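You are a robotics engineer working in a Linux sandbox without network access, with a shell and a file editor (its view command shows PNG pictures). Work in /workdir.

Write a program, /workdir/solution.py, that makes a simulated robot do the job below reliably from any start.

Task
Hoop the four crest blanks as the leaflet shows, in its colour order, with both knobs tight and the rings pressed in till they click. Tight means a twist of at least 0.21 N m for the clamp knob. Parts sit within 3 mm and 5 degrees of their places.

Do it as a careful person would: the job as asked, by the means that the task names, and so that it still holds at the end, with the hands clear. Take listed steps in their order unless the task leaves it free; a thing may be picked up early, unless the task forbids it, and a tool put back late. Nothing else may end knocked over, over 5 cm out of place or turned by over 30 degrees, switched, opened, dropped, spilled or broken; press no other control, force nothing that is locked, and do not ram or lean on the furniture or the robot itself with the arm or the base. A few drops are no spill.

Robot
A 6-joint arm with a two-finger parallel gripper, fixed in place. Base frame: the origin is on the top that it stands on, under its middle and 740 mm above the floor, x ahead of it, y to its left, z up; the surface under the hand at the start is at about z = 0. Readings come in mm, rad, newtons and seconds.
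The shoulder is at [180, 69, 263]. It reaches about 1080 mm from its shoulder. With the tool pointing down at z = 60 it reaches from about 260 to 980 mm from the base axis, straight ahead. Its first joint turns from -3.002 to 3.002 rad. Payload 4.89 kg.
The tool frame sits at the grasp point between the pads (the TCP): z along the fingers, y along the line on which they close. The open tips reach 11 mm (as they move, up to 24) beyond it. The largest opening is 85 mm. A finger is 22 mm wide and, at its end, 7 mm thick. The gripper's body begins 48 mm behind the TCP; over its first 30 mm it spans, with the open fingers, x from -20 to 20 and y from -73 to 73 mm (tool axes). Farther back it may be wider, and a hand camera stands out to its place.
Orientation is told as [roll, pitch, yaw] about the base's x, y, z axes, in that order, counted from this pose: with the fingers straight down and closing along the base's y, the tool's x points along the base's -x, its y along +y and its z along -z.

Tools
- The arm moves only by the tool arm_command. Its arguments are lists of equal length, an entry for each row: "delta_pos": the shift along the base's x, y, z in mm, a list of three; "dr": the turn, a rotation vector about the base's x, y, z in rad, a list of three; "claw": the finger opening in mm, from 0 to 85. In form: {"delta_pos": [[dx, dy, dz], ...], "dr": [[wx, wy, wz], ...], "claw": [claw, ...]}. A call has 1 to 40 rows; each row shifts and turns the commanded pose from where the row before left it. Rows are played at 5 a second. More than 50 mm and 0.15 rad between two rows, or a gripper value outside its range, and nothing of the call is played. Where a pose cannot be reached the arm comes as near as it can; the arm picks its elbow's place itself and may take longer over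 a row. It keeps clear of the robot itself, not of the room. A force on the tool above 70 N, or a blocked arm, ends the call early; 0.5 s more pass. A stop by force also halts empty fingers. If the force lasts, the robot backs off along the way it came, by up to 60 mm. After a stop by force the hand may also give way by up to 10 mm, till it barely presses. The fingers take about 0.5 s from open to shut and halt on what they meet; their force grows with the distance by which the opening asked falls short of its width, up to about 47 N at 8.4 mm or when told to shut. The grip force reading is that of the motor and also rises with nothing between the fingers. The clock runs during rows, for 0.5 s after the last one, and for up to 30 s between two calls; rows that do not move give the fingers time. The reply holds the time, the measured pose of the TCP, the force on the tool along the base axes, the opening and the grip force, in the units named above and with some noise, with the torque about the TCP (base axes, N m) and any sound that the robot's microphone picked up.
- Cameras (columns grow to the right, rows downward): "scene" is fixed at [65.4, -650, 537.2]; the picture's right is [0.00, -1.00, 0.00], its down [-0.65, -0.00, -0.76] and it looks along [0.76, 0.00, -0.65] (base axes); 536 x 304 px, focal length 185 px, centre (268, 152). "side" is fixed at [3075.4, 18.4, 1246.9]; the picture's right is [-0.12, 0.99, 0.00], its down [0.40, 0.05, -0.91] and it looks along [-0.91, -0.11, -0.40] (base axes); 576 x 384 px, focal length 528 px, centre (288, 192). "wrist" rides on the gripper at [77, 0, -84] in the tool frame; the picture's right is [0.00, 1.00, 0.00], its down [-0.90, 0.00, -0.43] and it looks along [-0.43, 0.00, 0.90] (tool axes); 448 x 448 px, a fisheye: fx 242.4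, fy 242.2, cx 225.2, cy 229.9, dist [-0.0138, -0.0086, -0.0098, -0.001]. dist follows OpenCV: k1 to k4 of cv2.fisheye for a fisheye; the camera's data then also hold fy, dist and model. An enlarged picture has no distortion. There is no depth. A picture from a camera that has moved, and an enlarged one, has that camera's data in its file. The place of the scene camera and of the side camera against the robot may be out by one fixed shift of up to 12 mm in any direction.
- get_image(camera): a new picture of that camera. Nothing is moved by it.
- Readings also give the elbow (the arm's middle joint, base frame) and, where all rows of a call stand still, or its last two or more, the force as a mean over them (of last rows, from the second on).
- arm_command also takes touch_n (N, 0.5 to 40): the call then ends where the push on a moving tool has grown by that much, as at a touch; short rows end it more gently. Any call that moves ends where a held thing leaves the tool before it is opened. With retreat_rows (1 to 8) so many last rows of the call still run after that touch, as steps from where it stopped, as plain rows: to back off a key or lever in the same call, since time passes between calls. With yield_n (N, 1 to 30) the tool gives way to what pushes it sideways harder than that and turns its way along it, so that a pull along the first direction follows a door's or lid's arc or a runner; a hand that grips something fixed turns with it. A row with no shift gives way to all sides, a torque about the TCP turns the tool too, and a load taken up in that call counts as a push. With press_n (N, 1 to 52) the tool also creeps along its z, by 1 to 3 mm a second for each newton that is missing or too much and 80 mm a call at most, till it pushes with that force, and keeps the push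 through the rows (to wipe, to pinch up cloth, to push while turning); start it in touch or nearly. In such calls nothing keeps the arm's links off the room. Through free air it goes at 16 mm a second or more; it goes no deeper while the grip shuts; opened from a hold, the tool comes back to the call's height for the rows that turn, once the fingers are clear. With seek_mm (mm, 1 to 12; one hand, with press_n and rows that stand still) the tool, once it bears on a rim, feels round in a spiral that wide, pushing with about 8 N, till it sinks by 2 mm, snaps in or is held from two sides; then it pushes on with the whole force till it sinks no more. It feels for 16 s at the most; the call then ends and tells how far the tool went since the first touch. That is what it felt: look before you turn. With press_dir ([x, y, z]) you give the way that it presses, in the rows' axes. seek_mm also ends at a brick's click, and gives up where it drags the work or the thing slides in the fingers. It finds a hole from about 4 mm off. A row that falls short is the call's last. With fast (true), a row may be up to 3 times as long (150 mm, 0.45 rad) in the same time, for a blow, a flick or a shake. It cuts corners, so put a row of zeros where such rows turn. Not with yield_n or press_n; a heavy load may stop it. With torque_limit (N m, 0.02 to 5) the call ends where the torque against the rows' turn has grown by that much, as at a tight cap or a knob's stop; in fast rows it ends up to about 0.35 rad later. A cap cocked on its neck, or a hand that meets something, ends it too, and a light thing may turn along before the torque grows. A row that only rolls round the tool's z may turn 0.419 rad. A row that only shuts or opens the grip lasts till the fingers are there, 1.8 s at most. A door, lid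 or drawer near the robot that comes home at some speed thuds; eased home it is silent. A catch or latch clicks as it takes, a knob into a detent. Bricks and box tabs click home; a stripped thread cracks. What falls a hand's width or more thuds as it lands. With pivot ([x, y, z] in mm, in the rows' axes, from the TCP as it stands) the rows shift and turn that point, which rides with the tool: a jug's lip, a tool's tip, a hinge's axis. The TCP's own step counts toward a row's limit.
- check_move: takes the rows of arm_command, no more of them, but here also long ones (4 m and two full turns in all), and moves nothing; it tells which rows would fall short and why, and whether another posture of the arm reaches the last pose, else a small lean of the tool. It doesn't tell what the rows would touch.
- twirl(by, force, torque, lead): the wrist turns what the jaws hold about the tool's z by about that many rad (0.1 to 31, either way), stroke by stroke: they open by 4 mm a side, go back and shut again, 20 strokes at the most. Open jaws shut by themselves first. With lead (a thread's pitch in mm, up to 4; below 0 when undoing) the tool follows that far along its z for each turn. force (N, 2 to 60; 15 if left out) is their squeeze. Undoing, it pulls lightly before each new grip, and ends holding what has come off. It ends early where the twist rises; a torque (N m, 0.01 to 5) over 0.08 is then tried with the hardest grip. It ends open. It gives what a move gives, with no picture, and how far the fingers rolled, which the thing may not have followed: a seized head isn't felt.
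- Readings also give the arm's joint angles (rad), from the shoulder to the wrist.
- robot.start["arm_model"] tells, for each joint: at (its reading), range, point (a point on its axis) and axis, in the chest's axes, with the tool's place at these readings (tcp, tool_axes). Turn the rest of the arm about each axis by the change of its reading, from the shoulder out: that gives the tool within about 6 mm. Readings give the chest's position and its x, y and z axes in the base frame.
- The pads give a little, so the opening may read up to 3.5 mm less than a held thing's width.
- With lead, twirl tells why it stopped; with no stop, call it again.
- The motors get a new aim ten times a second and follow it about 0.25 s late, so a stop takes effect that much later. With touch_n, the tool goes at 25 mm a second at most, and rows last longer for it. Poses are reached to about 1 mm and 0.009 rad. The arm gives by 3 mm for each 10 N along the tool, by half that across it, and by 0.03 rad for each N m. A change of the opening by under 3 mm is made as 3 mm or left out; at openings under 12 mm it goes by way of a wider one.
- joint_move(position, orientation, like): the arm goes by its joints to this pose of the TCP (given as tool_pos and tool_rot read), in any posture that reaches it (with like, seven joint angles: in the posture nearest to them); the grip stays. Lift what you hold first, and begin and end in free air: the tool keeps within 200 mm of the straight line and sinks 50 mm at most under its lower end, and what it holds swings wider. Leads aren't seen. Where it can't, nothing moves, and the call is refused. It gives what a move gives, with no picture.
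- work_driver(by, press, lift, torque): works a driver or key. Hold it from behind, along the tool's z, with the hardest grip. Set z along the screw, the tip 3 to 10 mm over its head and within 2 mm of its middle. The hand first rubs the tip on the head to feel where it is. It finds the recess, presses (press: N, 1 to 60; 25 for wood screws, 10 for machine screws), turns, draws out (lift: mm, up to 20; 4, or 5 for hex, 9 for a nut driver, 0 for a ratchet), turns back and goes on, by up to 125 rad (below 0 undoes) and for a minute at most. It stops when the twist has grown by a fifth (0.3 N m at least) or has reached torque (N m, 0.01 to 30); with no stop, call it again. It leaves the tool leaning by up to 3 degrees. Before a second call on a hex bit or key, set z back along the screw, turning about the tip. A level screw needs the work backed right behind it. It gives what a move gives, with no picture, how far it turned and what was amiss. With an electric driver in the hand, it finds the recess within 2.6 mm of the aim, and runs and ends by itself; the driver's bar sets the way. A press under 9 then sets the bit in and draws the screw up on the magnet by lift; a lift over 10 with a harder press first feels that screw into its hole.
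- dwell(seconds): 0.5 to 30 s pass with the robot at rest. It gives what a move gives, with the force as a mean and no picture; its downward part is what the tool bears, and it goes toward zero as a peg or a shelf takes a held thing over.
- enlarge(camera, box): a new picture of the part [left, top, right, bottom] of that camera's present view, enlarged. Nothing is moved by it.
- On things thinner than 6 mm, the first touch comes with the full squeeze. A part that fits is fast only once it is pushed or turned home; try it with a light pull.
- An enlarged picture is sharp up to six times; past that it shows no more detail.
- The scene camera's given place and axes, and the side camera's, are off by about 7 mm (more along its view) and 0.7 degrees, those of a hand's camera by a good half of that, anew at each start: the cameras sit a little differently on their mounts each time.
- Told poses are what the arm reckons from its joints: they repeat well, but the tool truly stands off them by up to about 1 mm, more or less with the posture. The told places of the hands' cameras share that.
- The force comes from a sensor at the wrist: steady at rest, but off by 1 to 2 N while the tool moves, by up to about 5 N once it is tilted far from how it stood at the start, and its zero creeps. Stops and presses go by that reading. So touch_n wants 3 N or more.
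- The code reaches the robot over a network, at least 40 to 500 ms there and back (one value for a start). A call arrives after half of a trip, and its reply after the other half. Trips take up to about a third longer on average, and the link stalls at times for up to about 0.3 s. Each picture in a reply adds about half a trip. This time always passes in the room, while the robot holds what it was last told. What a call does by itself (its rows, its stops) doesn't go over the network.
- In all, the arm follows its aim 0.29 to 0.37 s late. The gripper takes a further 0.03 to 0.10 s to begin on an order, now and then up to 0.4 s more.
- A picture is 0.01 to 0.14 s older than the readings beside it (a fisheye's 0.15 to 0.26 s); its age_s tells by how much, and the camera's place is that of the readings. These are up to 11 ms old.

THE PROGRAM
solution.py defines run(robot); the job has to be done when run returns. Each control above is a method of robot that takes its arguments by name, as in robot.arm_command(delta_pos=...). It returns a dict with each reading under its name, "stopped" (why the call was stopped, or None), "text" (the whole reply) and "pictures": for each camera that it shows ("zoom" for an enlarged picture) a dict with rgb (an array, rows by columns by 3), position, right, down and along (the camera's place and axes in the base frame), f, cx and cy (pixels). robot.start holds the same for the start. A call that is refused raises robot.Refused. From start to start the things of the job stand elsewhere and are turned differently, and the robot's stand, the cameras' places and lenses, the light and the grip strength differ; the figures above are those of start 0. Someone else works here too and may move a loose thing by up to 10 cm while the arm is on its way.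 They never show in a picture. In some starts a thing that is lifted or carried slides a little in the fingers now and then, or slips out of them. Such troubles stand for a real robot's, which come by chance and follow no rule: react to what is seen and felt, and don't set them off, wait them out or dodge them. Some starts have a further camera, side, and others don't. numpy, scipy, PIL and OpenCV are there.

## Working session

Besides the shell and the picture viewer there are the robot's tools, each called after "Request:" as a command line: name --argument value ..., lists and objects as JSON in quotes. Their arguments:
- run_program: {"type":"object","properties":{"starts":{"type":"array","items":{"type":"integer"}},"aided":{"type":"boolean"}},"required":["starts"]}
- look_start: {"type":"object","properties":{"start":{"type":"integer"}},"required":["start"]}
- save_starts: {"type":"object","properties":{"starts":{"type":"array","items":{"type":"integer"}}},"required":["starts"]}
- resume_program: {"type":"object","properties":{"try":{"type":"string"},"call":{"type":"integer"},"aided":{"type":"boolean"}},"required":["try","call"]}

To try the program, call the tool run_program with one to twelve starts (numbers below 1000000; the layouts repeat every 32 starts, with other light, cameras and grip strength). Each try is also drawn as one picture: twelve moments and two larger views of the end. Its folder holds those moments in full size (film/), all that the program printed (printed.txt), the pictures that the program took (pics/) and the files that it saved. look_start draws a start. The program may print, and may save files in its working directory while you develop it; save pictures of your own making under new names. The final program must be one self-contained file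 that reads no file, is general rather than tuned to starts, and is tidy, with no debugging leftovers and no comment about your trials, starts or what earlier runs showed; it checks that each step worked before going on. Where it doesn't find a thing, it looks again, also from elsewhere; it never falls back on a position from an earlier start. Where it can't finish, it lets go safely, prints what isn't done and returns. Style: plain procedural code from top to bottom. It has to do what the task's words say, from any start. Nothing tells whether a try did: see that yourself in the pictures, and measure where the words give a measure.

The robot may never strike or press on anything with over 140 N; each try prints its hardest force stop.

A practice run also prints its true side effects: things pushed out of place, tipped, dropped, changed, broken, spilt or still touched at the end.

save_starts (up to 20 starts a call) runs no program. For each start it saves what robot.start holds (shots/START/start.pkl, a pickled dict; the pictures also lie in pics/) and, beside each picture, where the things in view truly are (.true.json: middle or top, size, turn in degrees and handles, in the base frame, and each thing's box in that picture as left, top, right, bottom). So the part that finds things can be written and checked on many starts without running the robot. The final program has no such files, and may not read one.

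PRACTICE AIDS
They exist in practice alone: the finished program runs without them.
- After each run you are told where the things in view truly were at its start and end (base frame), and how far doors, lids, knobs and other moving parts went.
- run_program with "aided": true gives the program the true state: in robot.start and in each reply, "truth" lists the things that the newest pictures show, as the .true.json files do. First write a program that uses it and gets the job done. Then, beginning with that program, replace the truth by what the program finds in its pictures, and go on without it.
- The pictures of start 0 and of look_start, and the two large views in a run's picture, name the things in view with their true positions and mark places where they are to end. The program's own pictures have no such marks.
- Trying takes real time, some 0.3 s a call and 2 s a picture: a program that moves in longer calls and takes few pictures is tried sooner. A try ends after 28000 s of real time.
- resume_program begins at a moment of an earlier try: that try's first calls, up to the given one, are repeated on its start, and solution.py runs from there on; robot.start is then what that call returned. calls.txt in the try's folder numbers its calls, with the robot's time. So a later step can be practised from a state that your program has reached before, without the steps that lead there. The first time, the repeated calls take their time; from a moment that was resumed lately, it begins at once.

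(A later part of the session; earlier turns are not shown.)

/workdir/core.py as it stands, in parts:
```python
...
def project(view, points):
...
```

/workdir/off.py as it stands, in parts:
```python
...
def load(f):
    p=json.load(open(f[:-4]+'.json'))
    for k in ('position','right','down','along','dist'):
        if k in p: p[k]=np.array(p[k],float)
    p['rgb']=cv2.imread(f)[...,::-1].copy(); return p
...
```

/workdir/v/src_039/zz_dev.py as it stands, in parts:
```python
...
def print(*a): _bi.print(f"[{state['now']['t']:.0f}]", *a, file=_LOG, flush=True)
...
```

View /workdir/v/a.png

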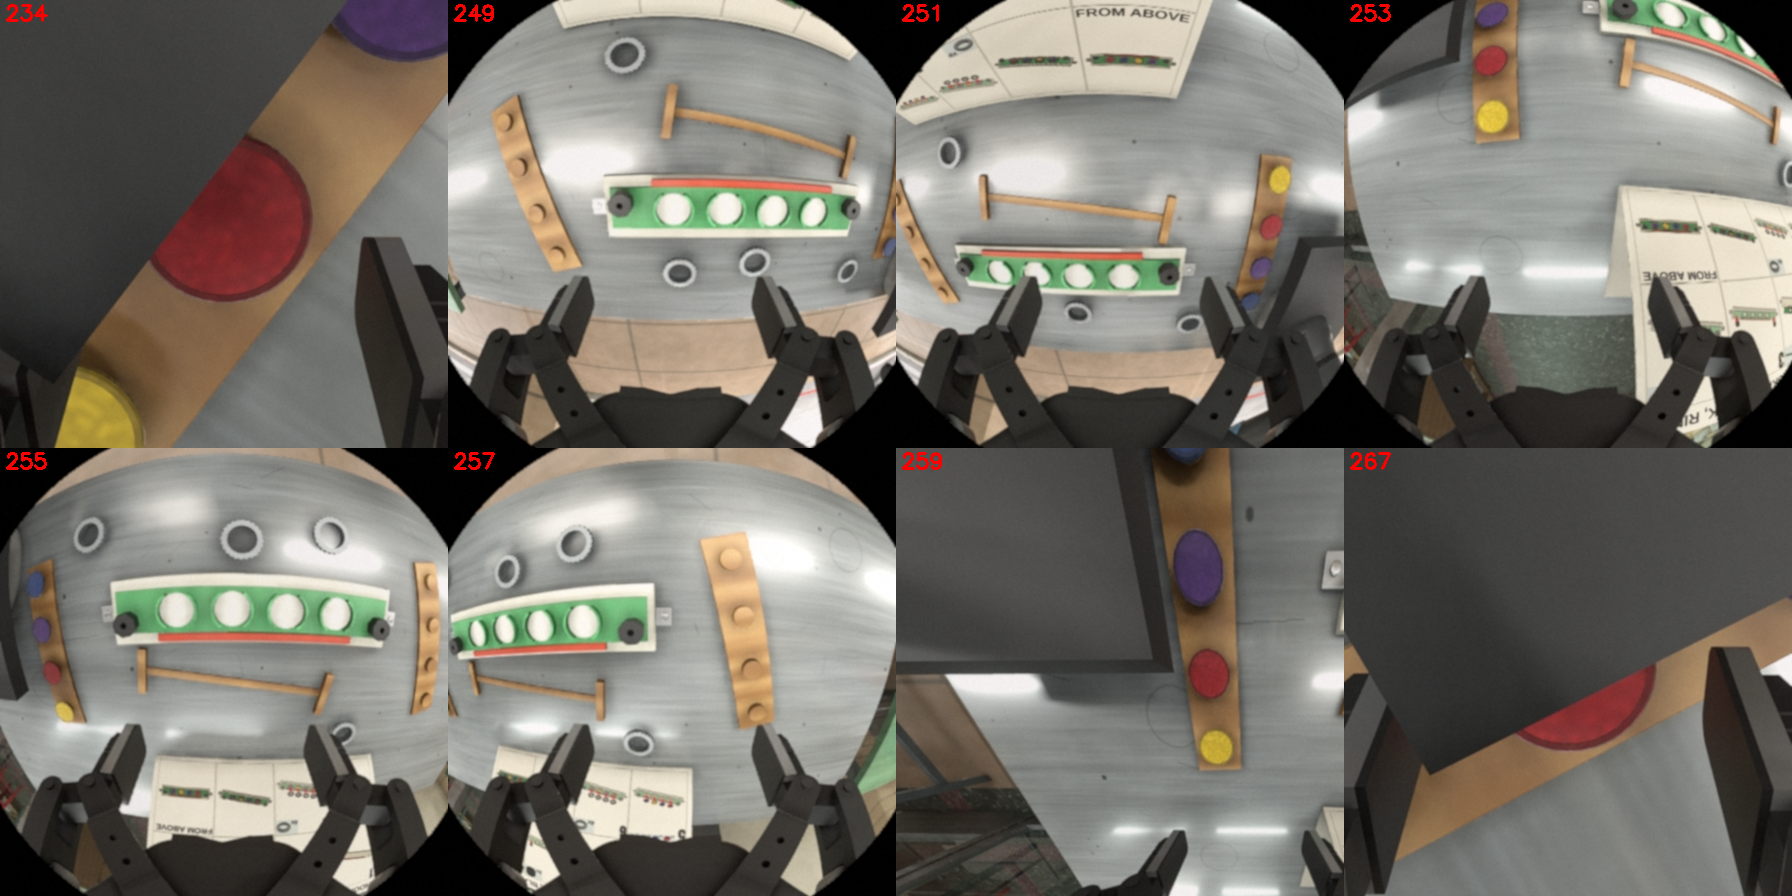

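```bash
cd /workdir && python3 - <<'E'
import pickle,glob,re,numpy as np
np.set_printoptions(suppress=True,precision=1,linewidth=200)
import core
d=pickle.load(open('runs/040_start21/dump.pkl','rb'))
V={v['call']:v for v in d['views']}
print(d['state']['shoulder'], d['state']['links'], d['state']['aside'])
def ray(v,u,w):
    s=v['rgb'].shape[0]/448
    x=(u*s-v['cx'])/v['f']; y=(w*s-v['cy'])/v['f']
    r=np.array([x,y,1.])@v['axes']; return v['eye'],r/np.linalg.norm(r)
def tri(rs):
    A=sum(np.eye(3)-np.outer(r,r) for e,r in rs); b=sum((np.eye(3)-np.outer(r,r))@e for e,r in rs)
    p=np.linalg.solve(A,b); return p,[np.linalg.norm((np.eye(3)-np.outer(r,r))@(p-e)) for e,r in rs]
print(tri([ray(V[234],54,383),ray(V[267],1430-1344,773-448),ray(V[259],1173-896,671-448)]))
print(tri([ray(V[234],54,383),ray(V[267],1430-1344,773-448),ray(V[259],1143-896,660-448)]))
for c in (234,259,267): print(V[c]['eye'],V[c]['rgb'].shape)
sh=set()
for f in sorted(glob.glob('shots/*/start.pkl')):
    s=pickle.load(open(f,'rb')); sh.add(round(s['chest position'][2]))
print(sh)
s=pickle.load(open('shots/0/start.pkl','rb')); print(s['arm_model'])
E
sed -n 225,230p runs/040_start21/calls.txt | cut -c1-500; ls runs/040_start21/film; sed -n 262,275p runs/040_start21/calls.log | cut -c1-330
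```

```text
263.1 [np.float64(425.0697978429405), np.float64(392.04176997784754)] 133.97898084898583
(array([ 155.3, -221.7,   90.2]), [np.float64(3.578840220344208), np.float64(0.3863460868380948), np.float64(3.8166648336526983)])
(array([ 149. , -215.7,  104.9]), [np.float64(2.054132406296725), np.float64(1.0138392360376467), np.float64(3.0412545076121718)])
[ 140.9 -165.8  175.4] (448, 448, 3)
[ 211.4 -250.7  233.2] (448, 448, 3)
[ 123.5 -181.6  178.2] (448, 448, 3)
{263}
{'at': [-1.04632, 0.21642, 0.0, 1.6146, 1.83312, 1.57184, -1.04406], 'range': [[-2.96706, 2.96706], [-1.65806, 1.95477], [0.0, 0.0], [0.03491, 2.86234], [-1.15192, 4.76475], [-2.96706, 2.96706], [-3.05433, 3.05433]], 'point': [[60.0, 0.0, 0.0], [179.4, 69.1, 0.0], [179.4, 69.1, 0.0], [111.8, -75.5, 415.1], [301.5, -403.3, 314.2], [411.4, -339.7, 314.2], [461.5, -426.5, 214.4]], 'axis': [[0.0, 0.0, 1.0], [0.8656, 0.5008, 0.0], [0.0, 0.0, 0.0], [0.8656, 0.5008, 0.0], [-0.8656, -0.5008, 0.0], [-0.5008, 0.8656, -0.002], [0.0002, -0.0022, -1.0]], 'slides': [False, False, False, False, False, False, False], 'tcp': [461.5, -426.8, 72.4], 'tool_axes': [[-1.0, 0.0023, -0.0002], [0.0023, 1.0, -0.0022], [0.0002, -0.0022, -1.0]]}
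225 707.5 s check_move
226 707.9 s check_move
227 708.3 s check_move
228 708.8 s check_move
229 709.2 s check_move
230 709.7 s check_move
00_0s.png
01_26s.png
02_63s.png
03_94s.png
04_121s.png
05_158s.png
06_330s.png
07_501s.png
08_621s.png
09_764s.png
10_959s.png
11_1160s.png
262 check_move {} would fall short: row 6, 7 (row 6: the arm would meet the robot's body; short by 25.0 mm and 0.0 rad
263 check_move {} every row is in reach
264 792.7 arm_c  [95.3, 27.5, -0.0] 54.0 > [304.9, -303.4, 149.9] [-0.002, 0.0, -1.571] F [1.69, 0.41, -0.92] Tz 0.0 w 54.5 0.0 
265 796.2 arm_c  [-48.0, -33.1, -75.0] 54.0 > [257.3, -336.5, 74.4] [0.0, 0.302, -0.487] F [1.6, 0.61, -1.08] Tz 0.07 w 54.5 0.1 
266 798.5 arm_c  [-88.4, 129.9, 0.0] 54.0 > [169.0, -206.8, 74.3] [-0.002, 0.3, -0.487] F [1.23, 1.12, -0.96] Tz 0.06 w 54.5 0.1 
267 enlarge {'camera': 'wrist', 'box': [152, 198, 299, 344]} 
268 802.2 arm_c  [88.4, -129.9, -0.0] 85.0 > [256.8, -336.3, 74.8] [0.0, 0.302, -0.487] F [2.38, 0.73, -1.18] Tz 0.07 w 85.2 0.0 
269 807.1 arm_c  [483.3, 241.6, 215.0] 85.0 > [740.1, -94.8, 288.5] [0.0, 0.0, 1.569] F [1.2, 0.7, -0.77] Tz -0.01 w 85.2 0.1 
270 get_image {'camera': 'wrist'} 
271 810.5 arm_c  [-237.1, -29.2, 1.5] 85.0 > [503.4, -123.8, 289.8] [0.0, 0.0, 1.569] F [0.27, 0.06, -1.1] Tz 0.0 w 85.2 0.0 
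272 get_image {'camera': 'wrist'} 
273 817.3 arm_c  [-14.0, -42.2, 0.0] 85.0 > [489.2, -167.1, 289.6] [0.002, 0.003, -1.569] F [0.65, 0.53, -1.08] Tz 0.0 w 85.2 0.0 
274 get_image {'camera': 'wrist'} 
275 820.1 arm_c  [81.2, 81.1, 0.0] 85.0 > [570.0, -85.1, 289.9] [0.002, 0.003, -1.569] F [1.7, 0.63, -0.85] Tz 0.02 w 85.2 0.0 
```

```bash
cd /workdir && ls runs/040_start21/pics | head -8; python3 - <<'E'
import cv2,numpy as np,glob
fs=sorted(glob.glob('runs/040_start21/pics/000_*.png'))
ims=[cv2.imread(f) for f in fs]
ims=[cv2.resize(i,None,fx=700/i.shape[0],fy=700/i.shape[0],interpolation=cv2.INTER_CUBIC) for i in ims]
cv2.imwrite('v/a.png',np.hstack(ims)); print(fs)
E
```

```text
000_scene.json
000_scene.png
000_side.json
000_side.png
000_wrist.json
000_wrist.png
002_wrist.json
002_wrist.png
['runs/040_start21/pics/000_scene.png', 'runs/040_start21/pics/000_side.png', 'runs/040_start21/pics/000_wrist.png']
```

View /workdir/v/a.png

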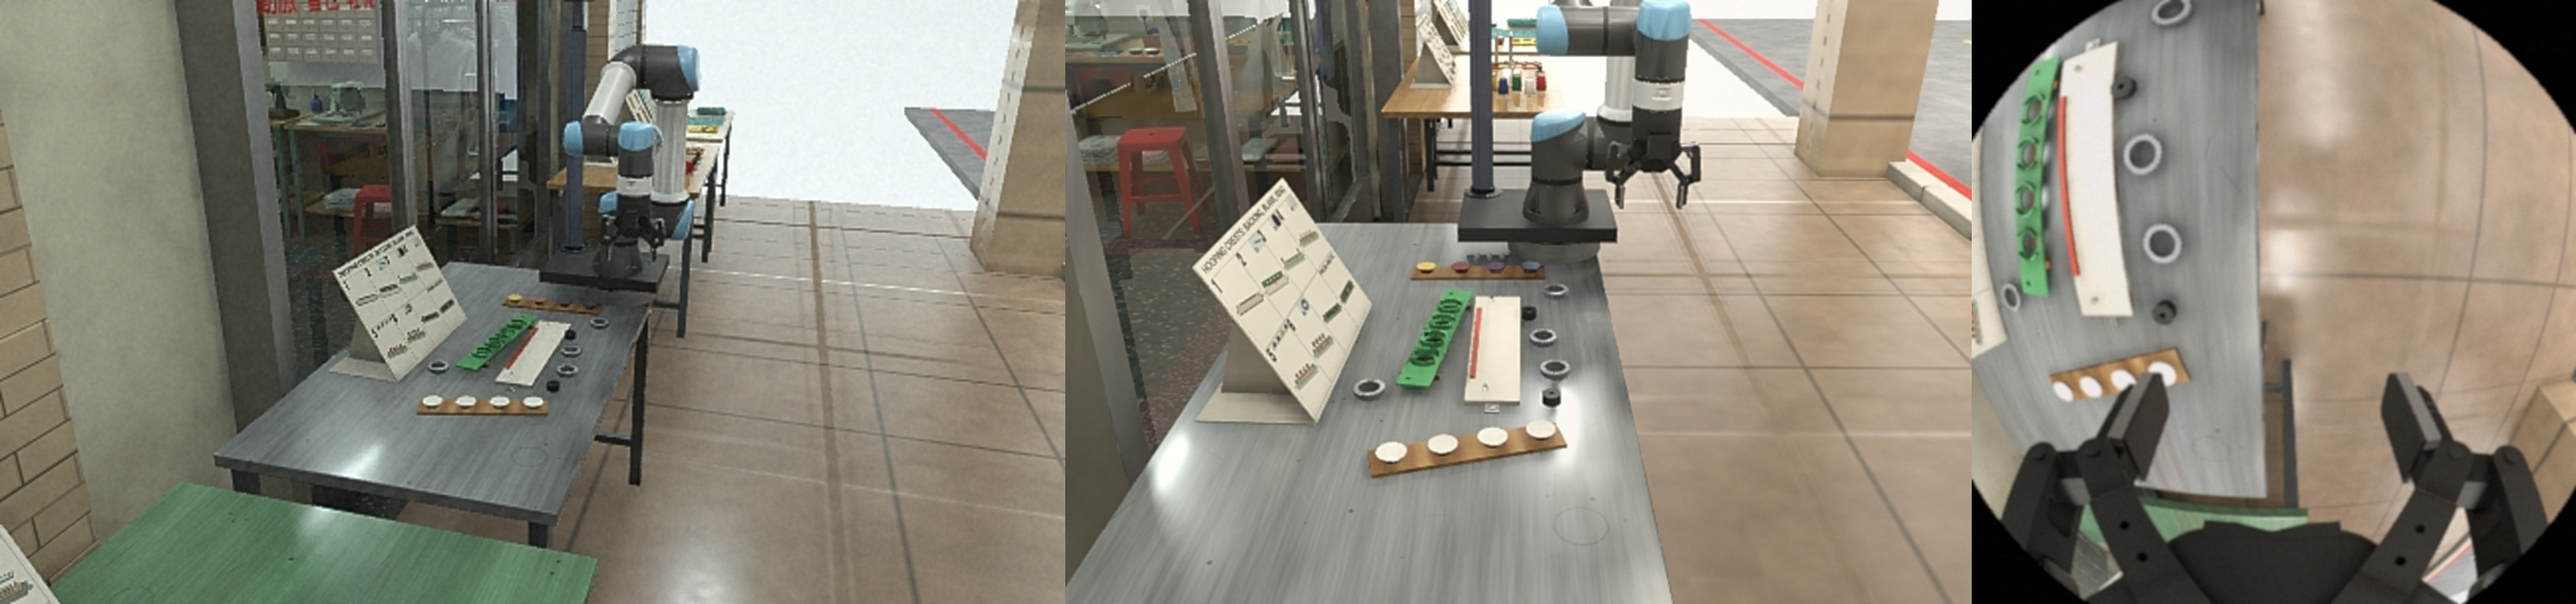

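```bash
cd /workdir && python3 - <<'E'
import cv2,numpy as np,glob,json
import core
ims=[]
def proj(j,P):
    ax=np.array([j['right'],j['down'],j['along']]); q=(np.array(P,float)-j['position'])@ax.T
    return np.c_[j['cx']+j['f']*q[:,0]/q[:,2], j['cy']+j['f']*q[:,1]/q[:,2]]
for d in sorted(glob.glob('shots/*/pics'))+sorted(glob.glob('runs/039_*/pics')):
    for cam in ('side','scene'):
        fs=glob.glob(d+f'/*{cam}.png')
        if not fs: continue
        j=json.load(open(fs[0][:-3]+'json')); im=cv2.imread(fs[0])
        if np.dot(np.array([60,0,100])-j['position'],j['along'])<300: continue
        c=proj(j,[[60,0,100]])[0]; dist=np.linalg.norm(np.array([60,0,100])-j['position']); h=j['f']*330/dist
        if not(0<c[0]<im.shape[1] and 0<c[1]<im.shape[0]): continue
        s=150/h
        M=np.array([[s,0,150-s*c[0]],[0,s,150-s*c[1]]]); o=cv2.warpAffine(im,M,(300,300),flags=cv2.INTER_CUBIC)
        for p in proj(j,[[150,-215,100],[150,215,100],[150,0,100]]):
            cv2.circle(o,tuple((M@np.r_[p,1]).astype(int).tolist()),3,(0,0,255),1)
        cv2.putText(o,d.split('/')[1][-7:],(3,14),0,.5,(0,255,255),1); ims.append(o); break
while len(ims)%6: ims.append(ims[0]*0)
cv2.imwrite('v/a.png',np.vstack([np.hstack(ims[i:i+6]) for i in range(0,len(ims),6)]))
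E
```

```text
(no output)
```

View /workdir/v/a.png

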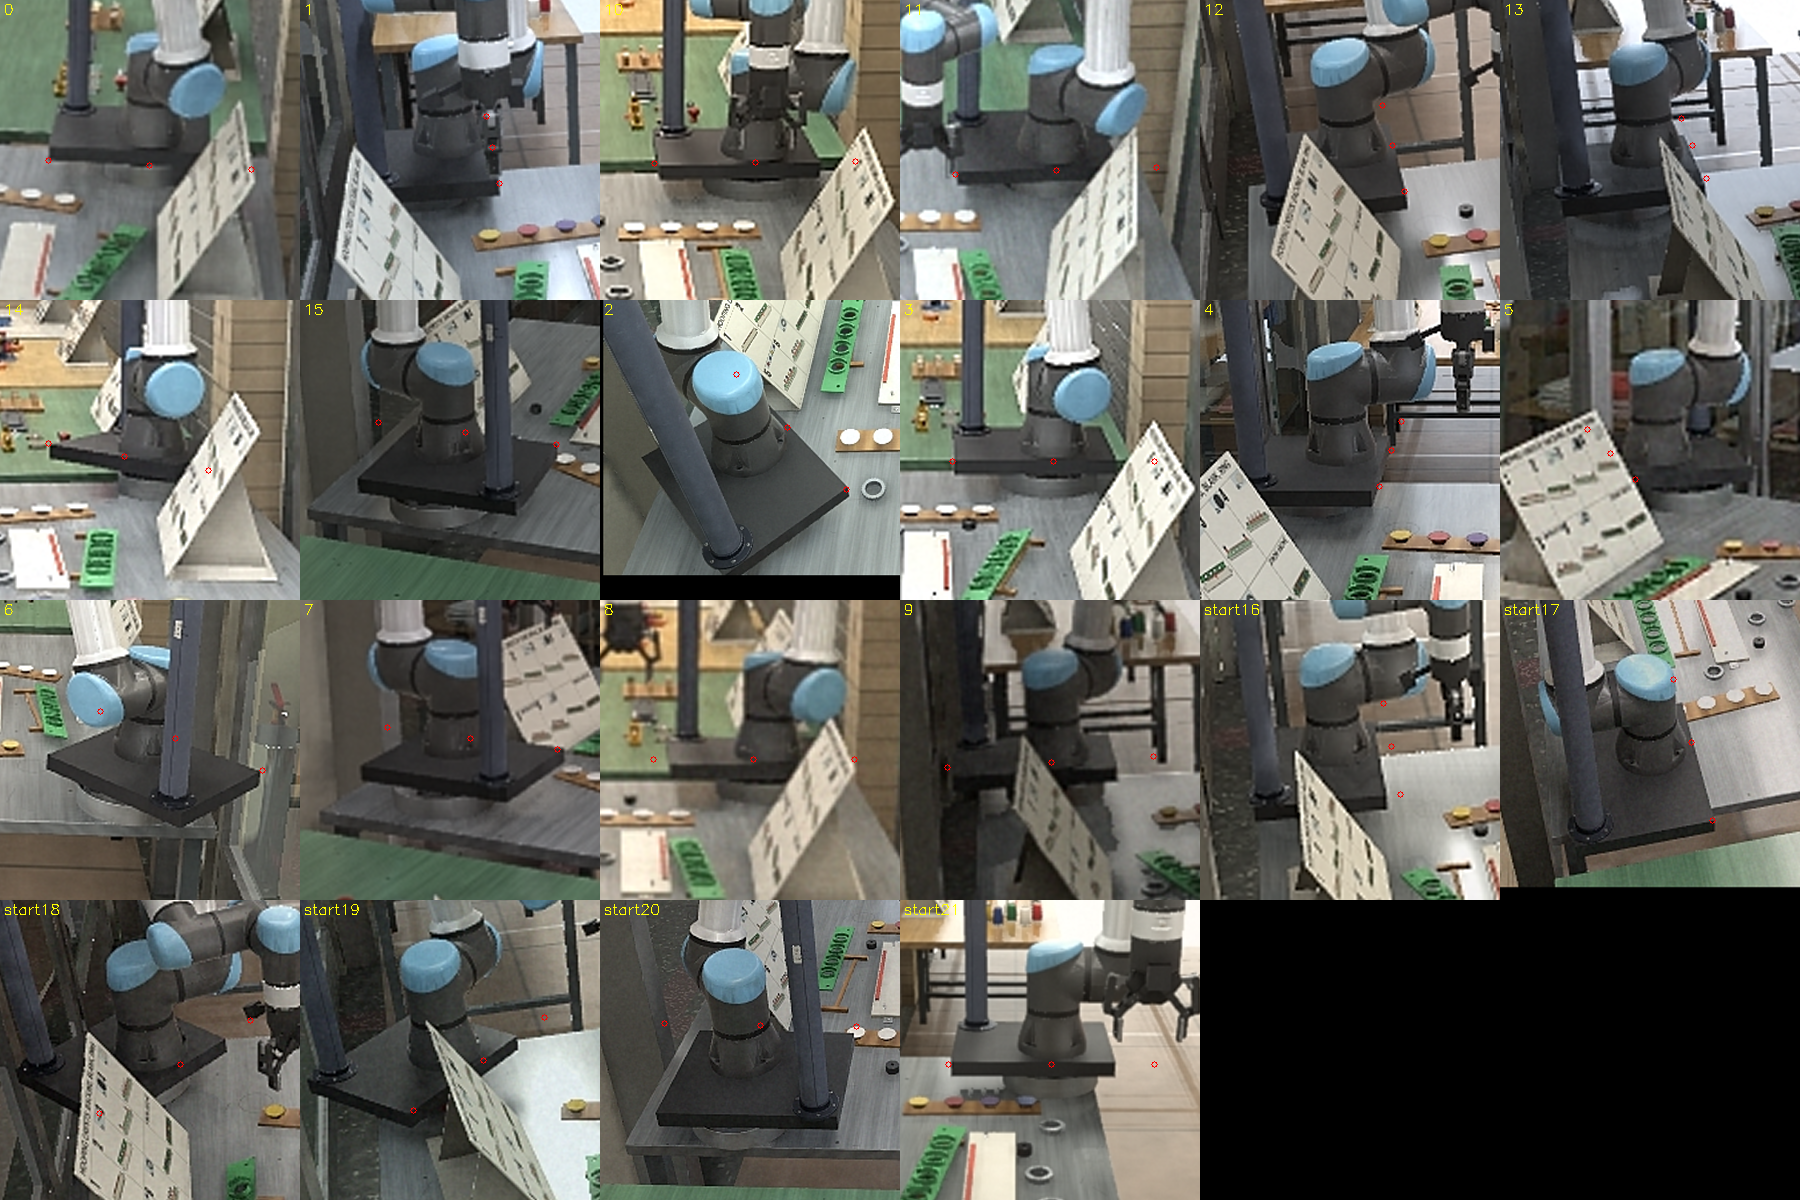

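```bash
cd /workdir && cat sub.py && python3 - <<'E'
import pickle,numpy as np,cv2,core
d=pickle.load(open('runs/040_start21/dump.pkl','rb'))
V={v['call']:v for v in d['views']}
ims=[]
for c in (234,259,267,251,253,278):
    v=V[c]; im=cv2.resize(v['rgb'][...,::-1],(672,672)).copy(); s=672/v['rgb'].shape[0]
    X,Y0,Y1,Z0,Z1=149,-211,131,70,100
    for a,b in (((X,Y0,Z1),(X,Y1,Z1)),((X,Y0,Z0),(X,Y1,Z0)),((X,Y0,Z1),(-130,Y0,Z1)),((X,Y0,Z0),(-130,Y0,Z0))):
        for p in core.project(v,np.linspace(a,b,60)):
            if np.abs(p).max()<2000: cv2.circle(im,(int(p[0]*s),int(p[1]*s)),1,(0,255,255),-1)
    ims.append(im)
cv2.imwrite('v/a.png',np.vstack([np.hstack(ims[:3]),np.hstack(ims[3:])]))
E
```

```text
def sub(f,*pairs):
    s=open(f).read()
    for a,b in pairs:
        assert s.count(a)==1,(f,a,s.count(a))
        s=s.replace(a,b)
    open(f,'w').write(s)
```

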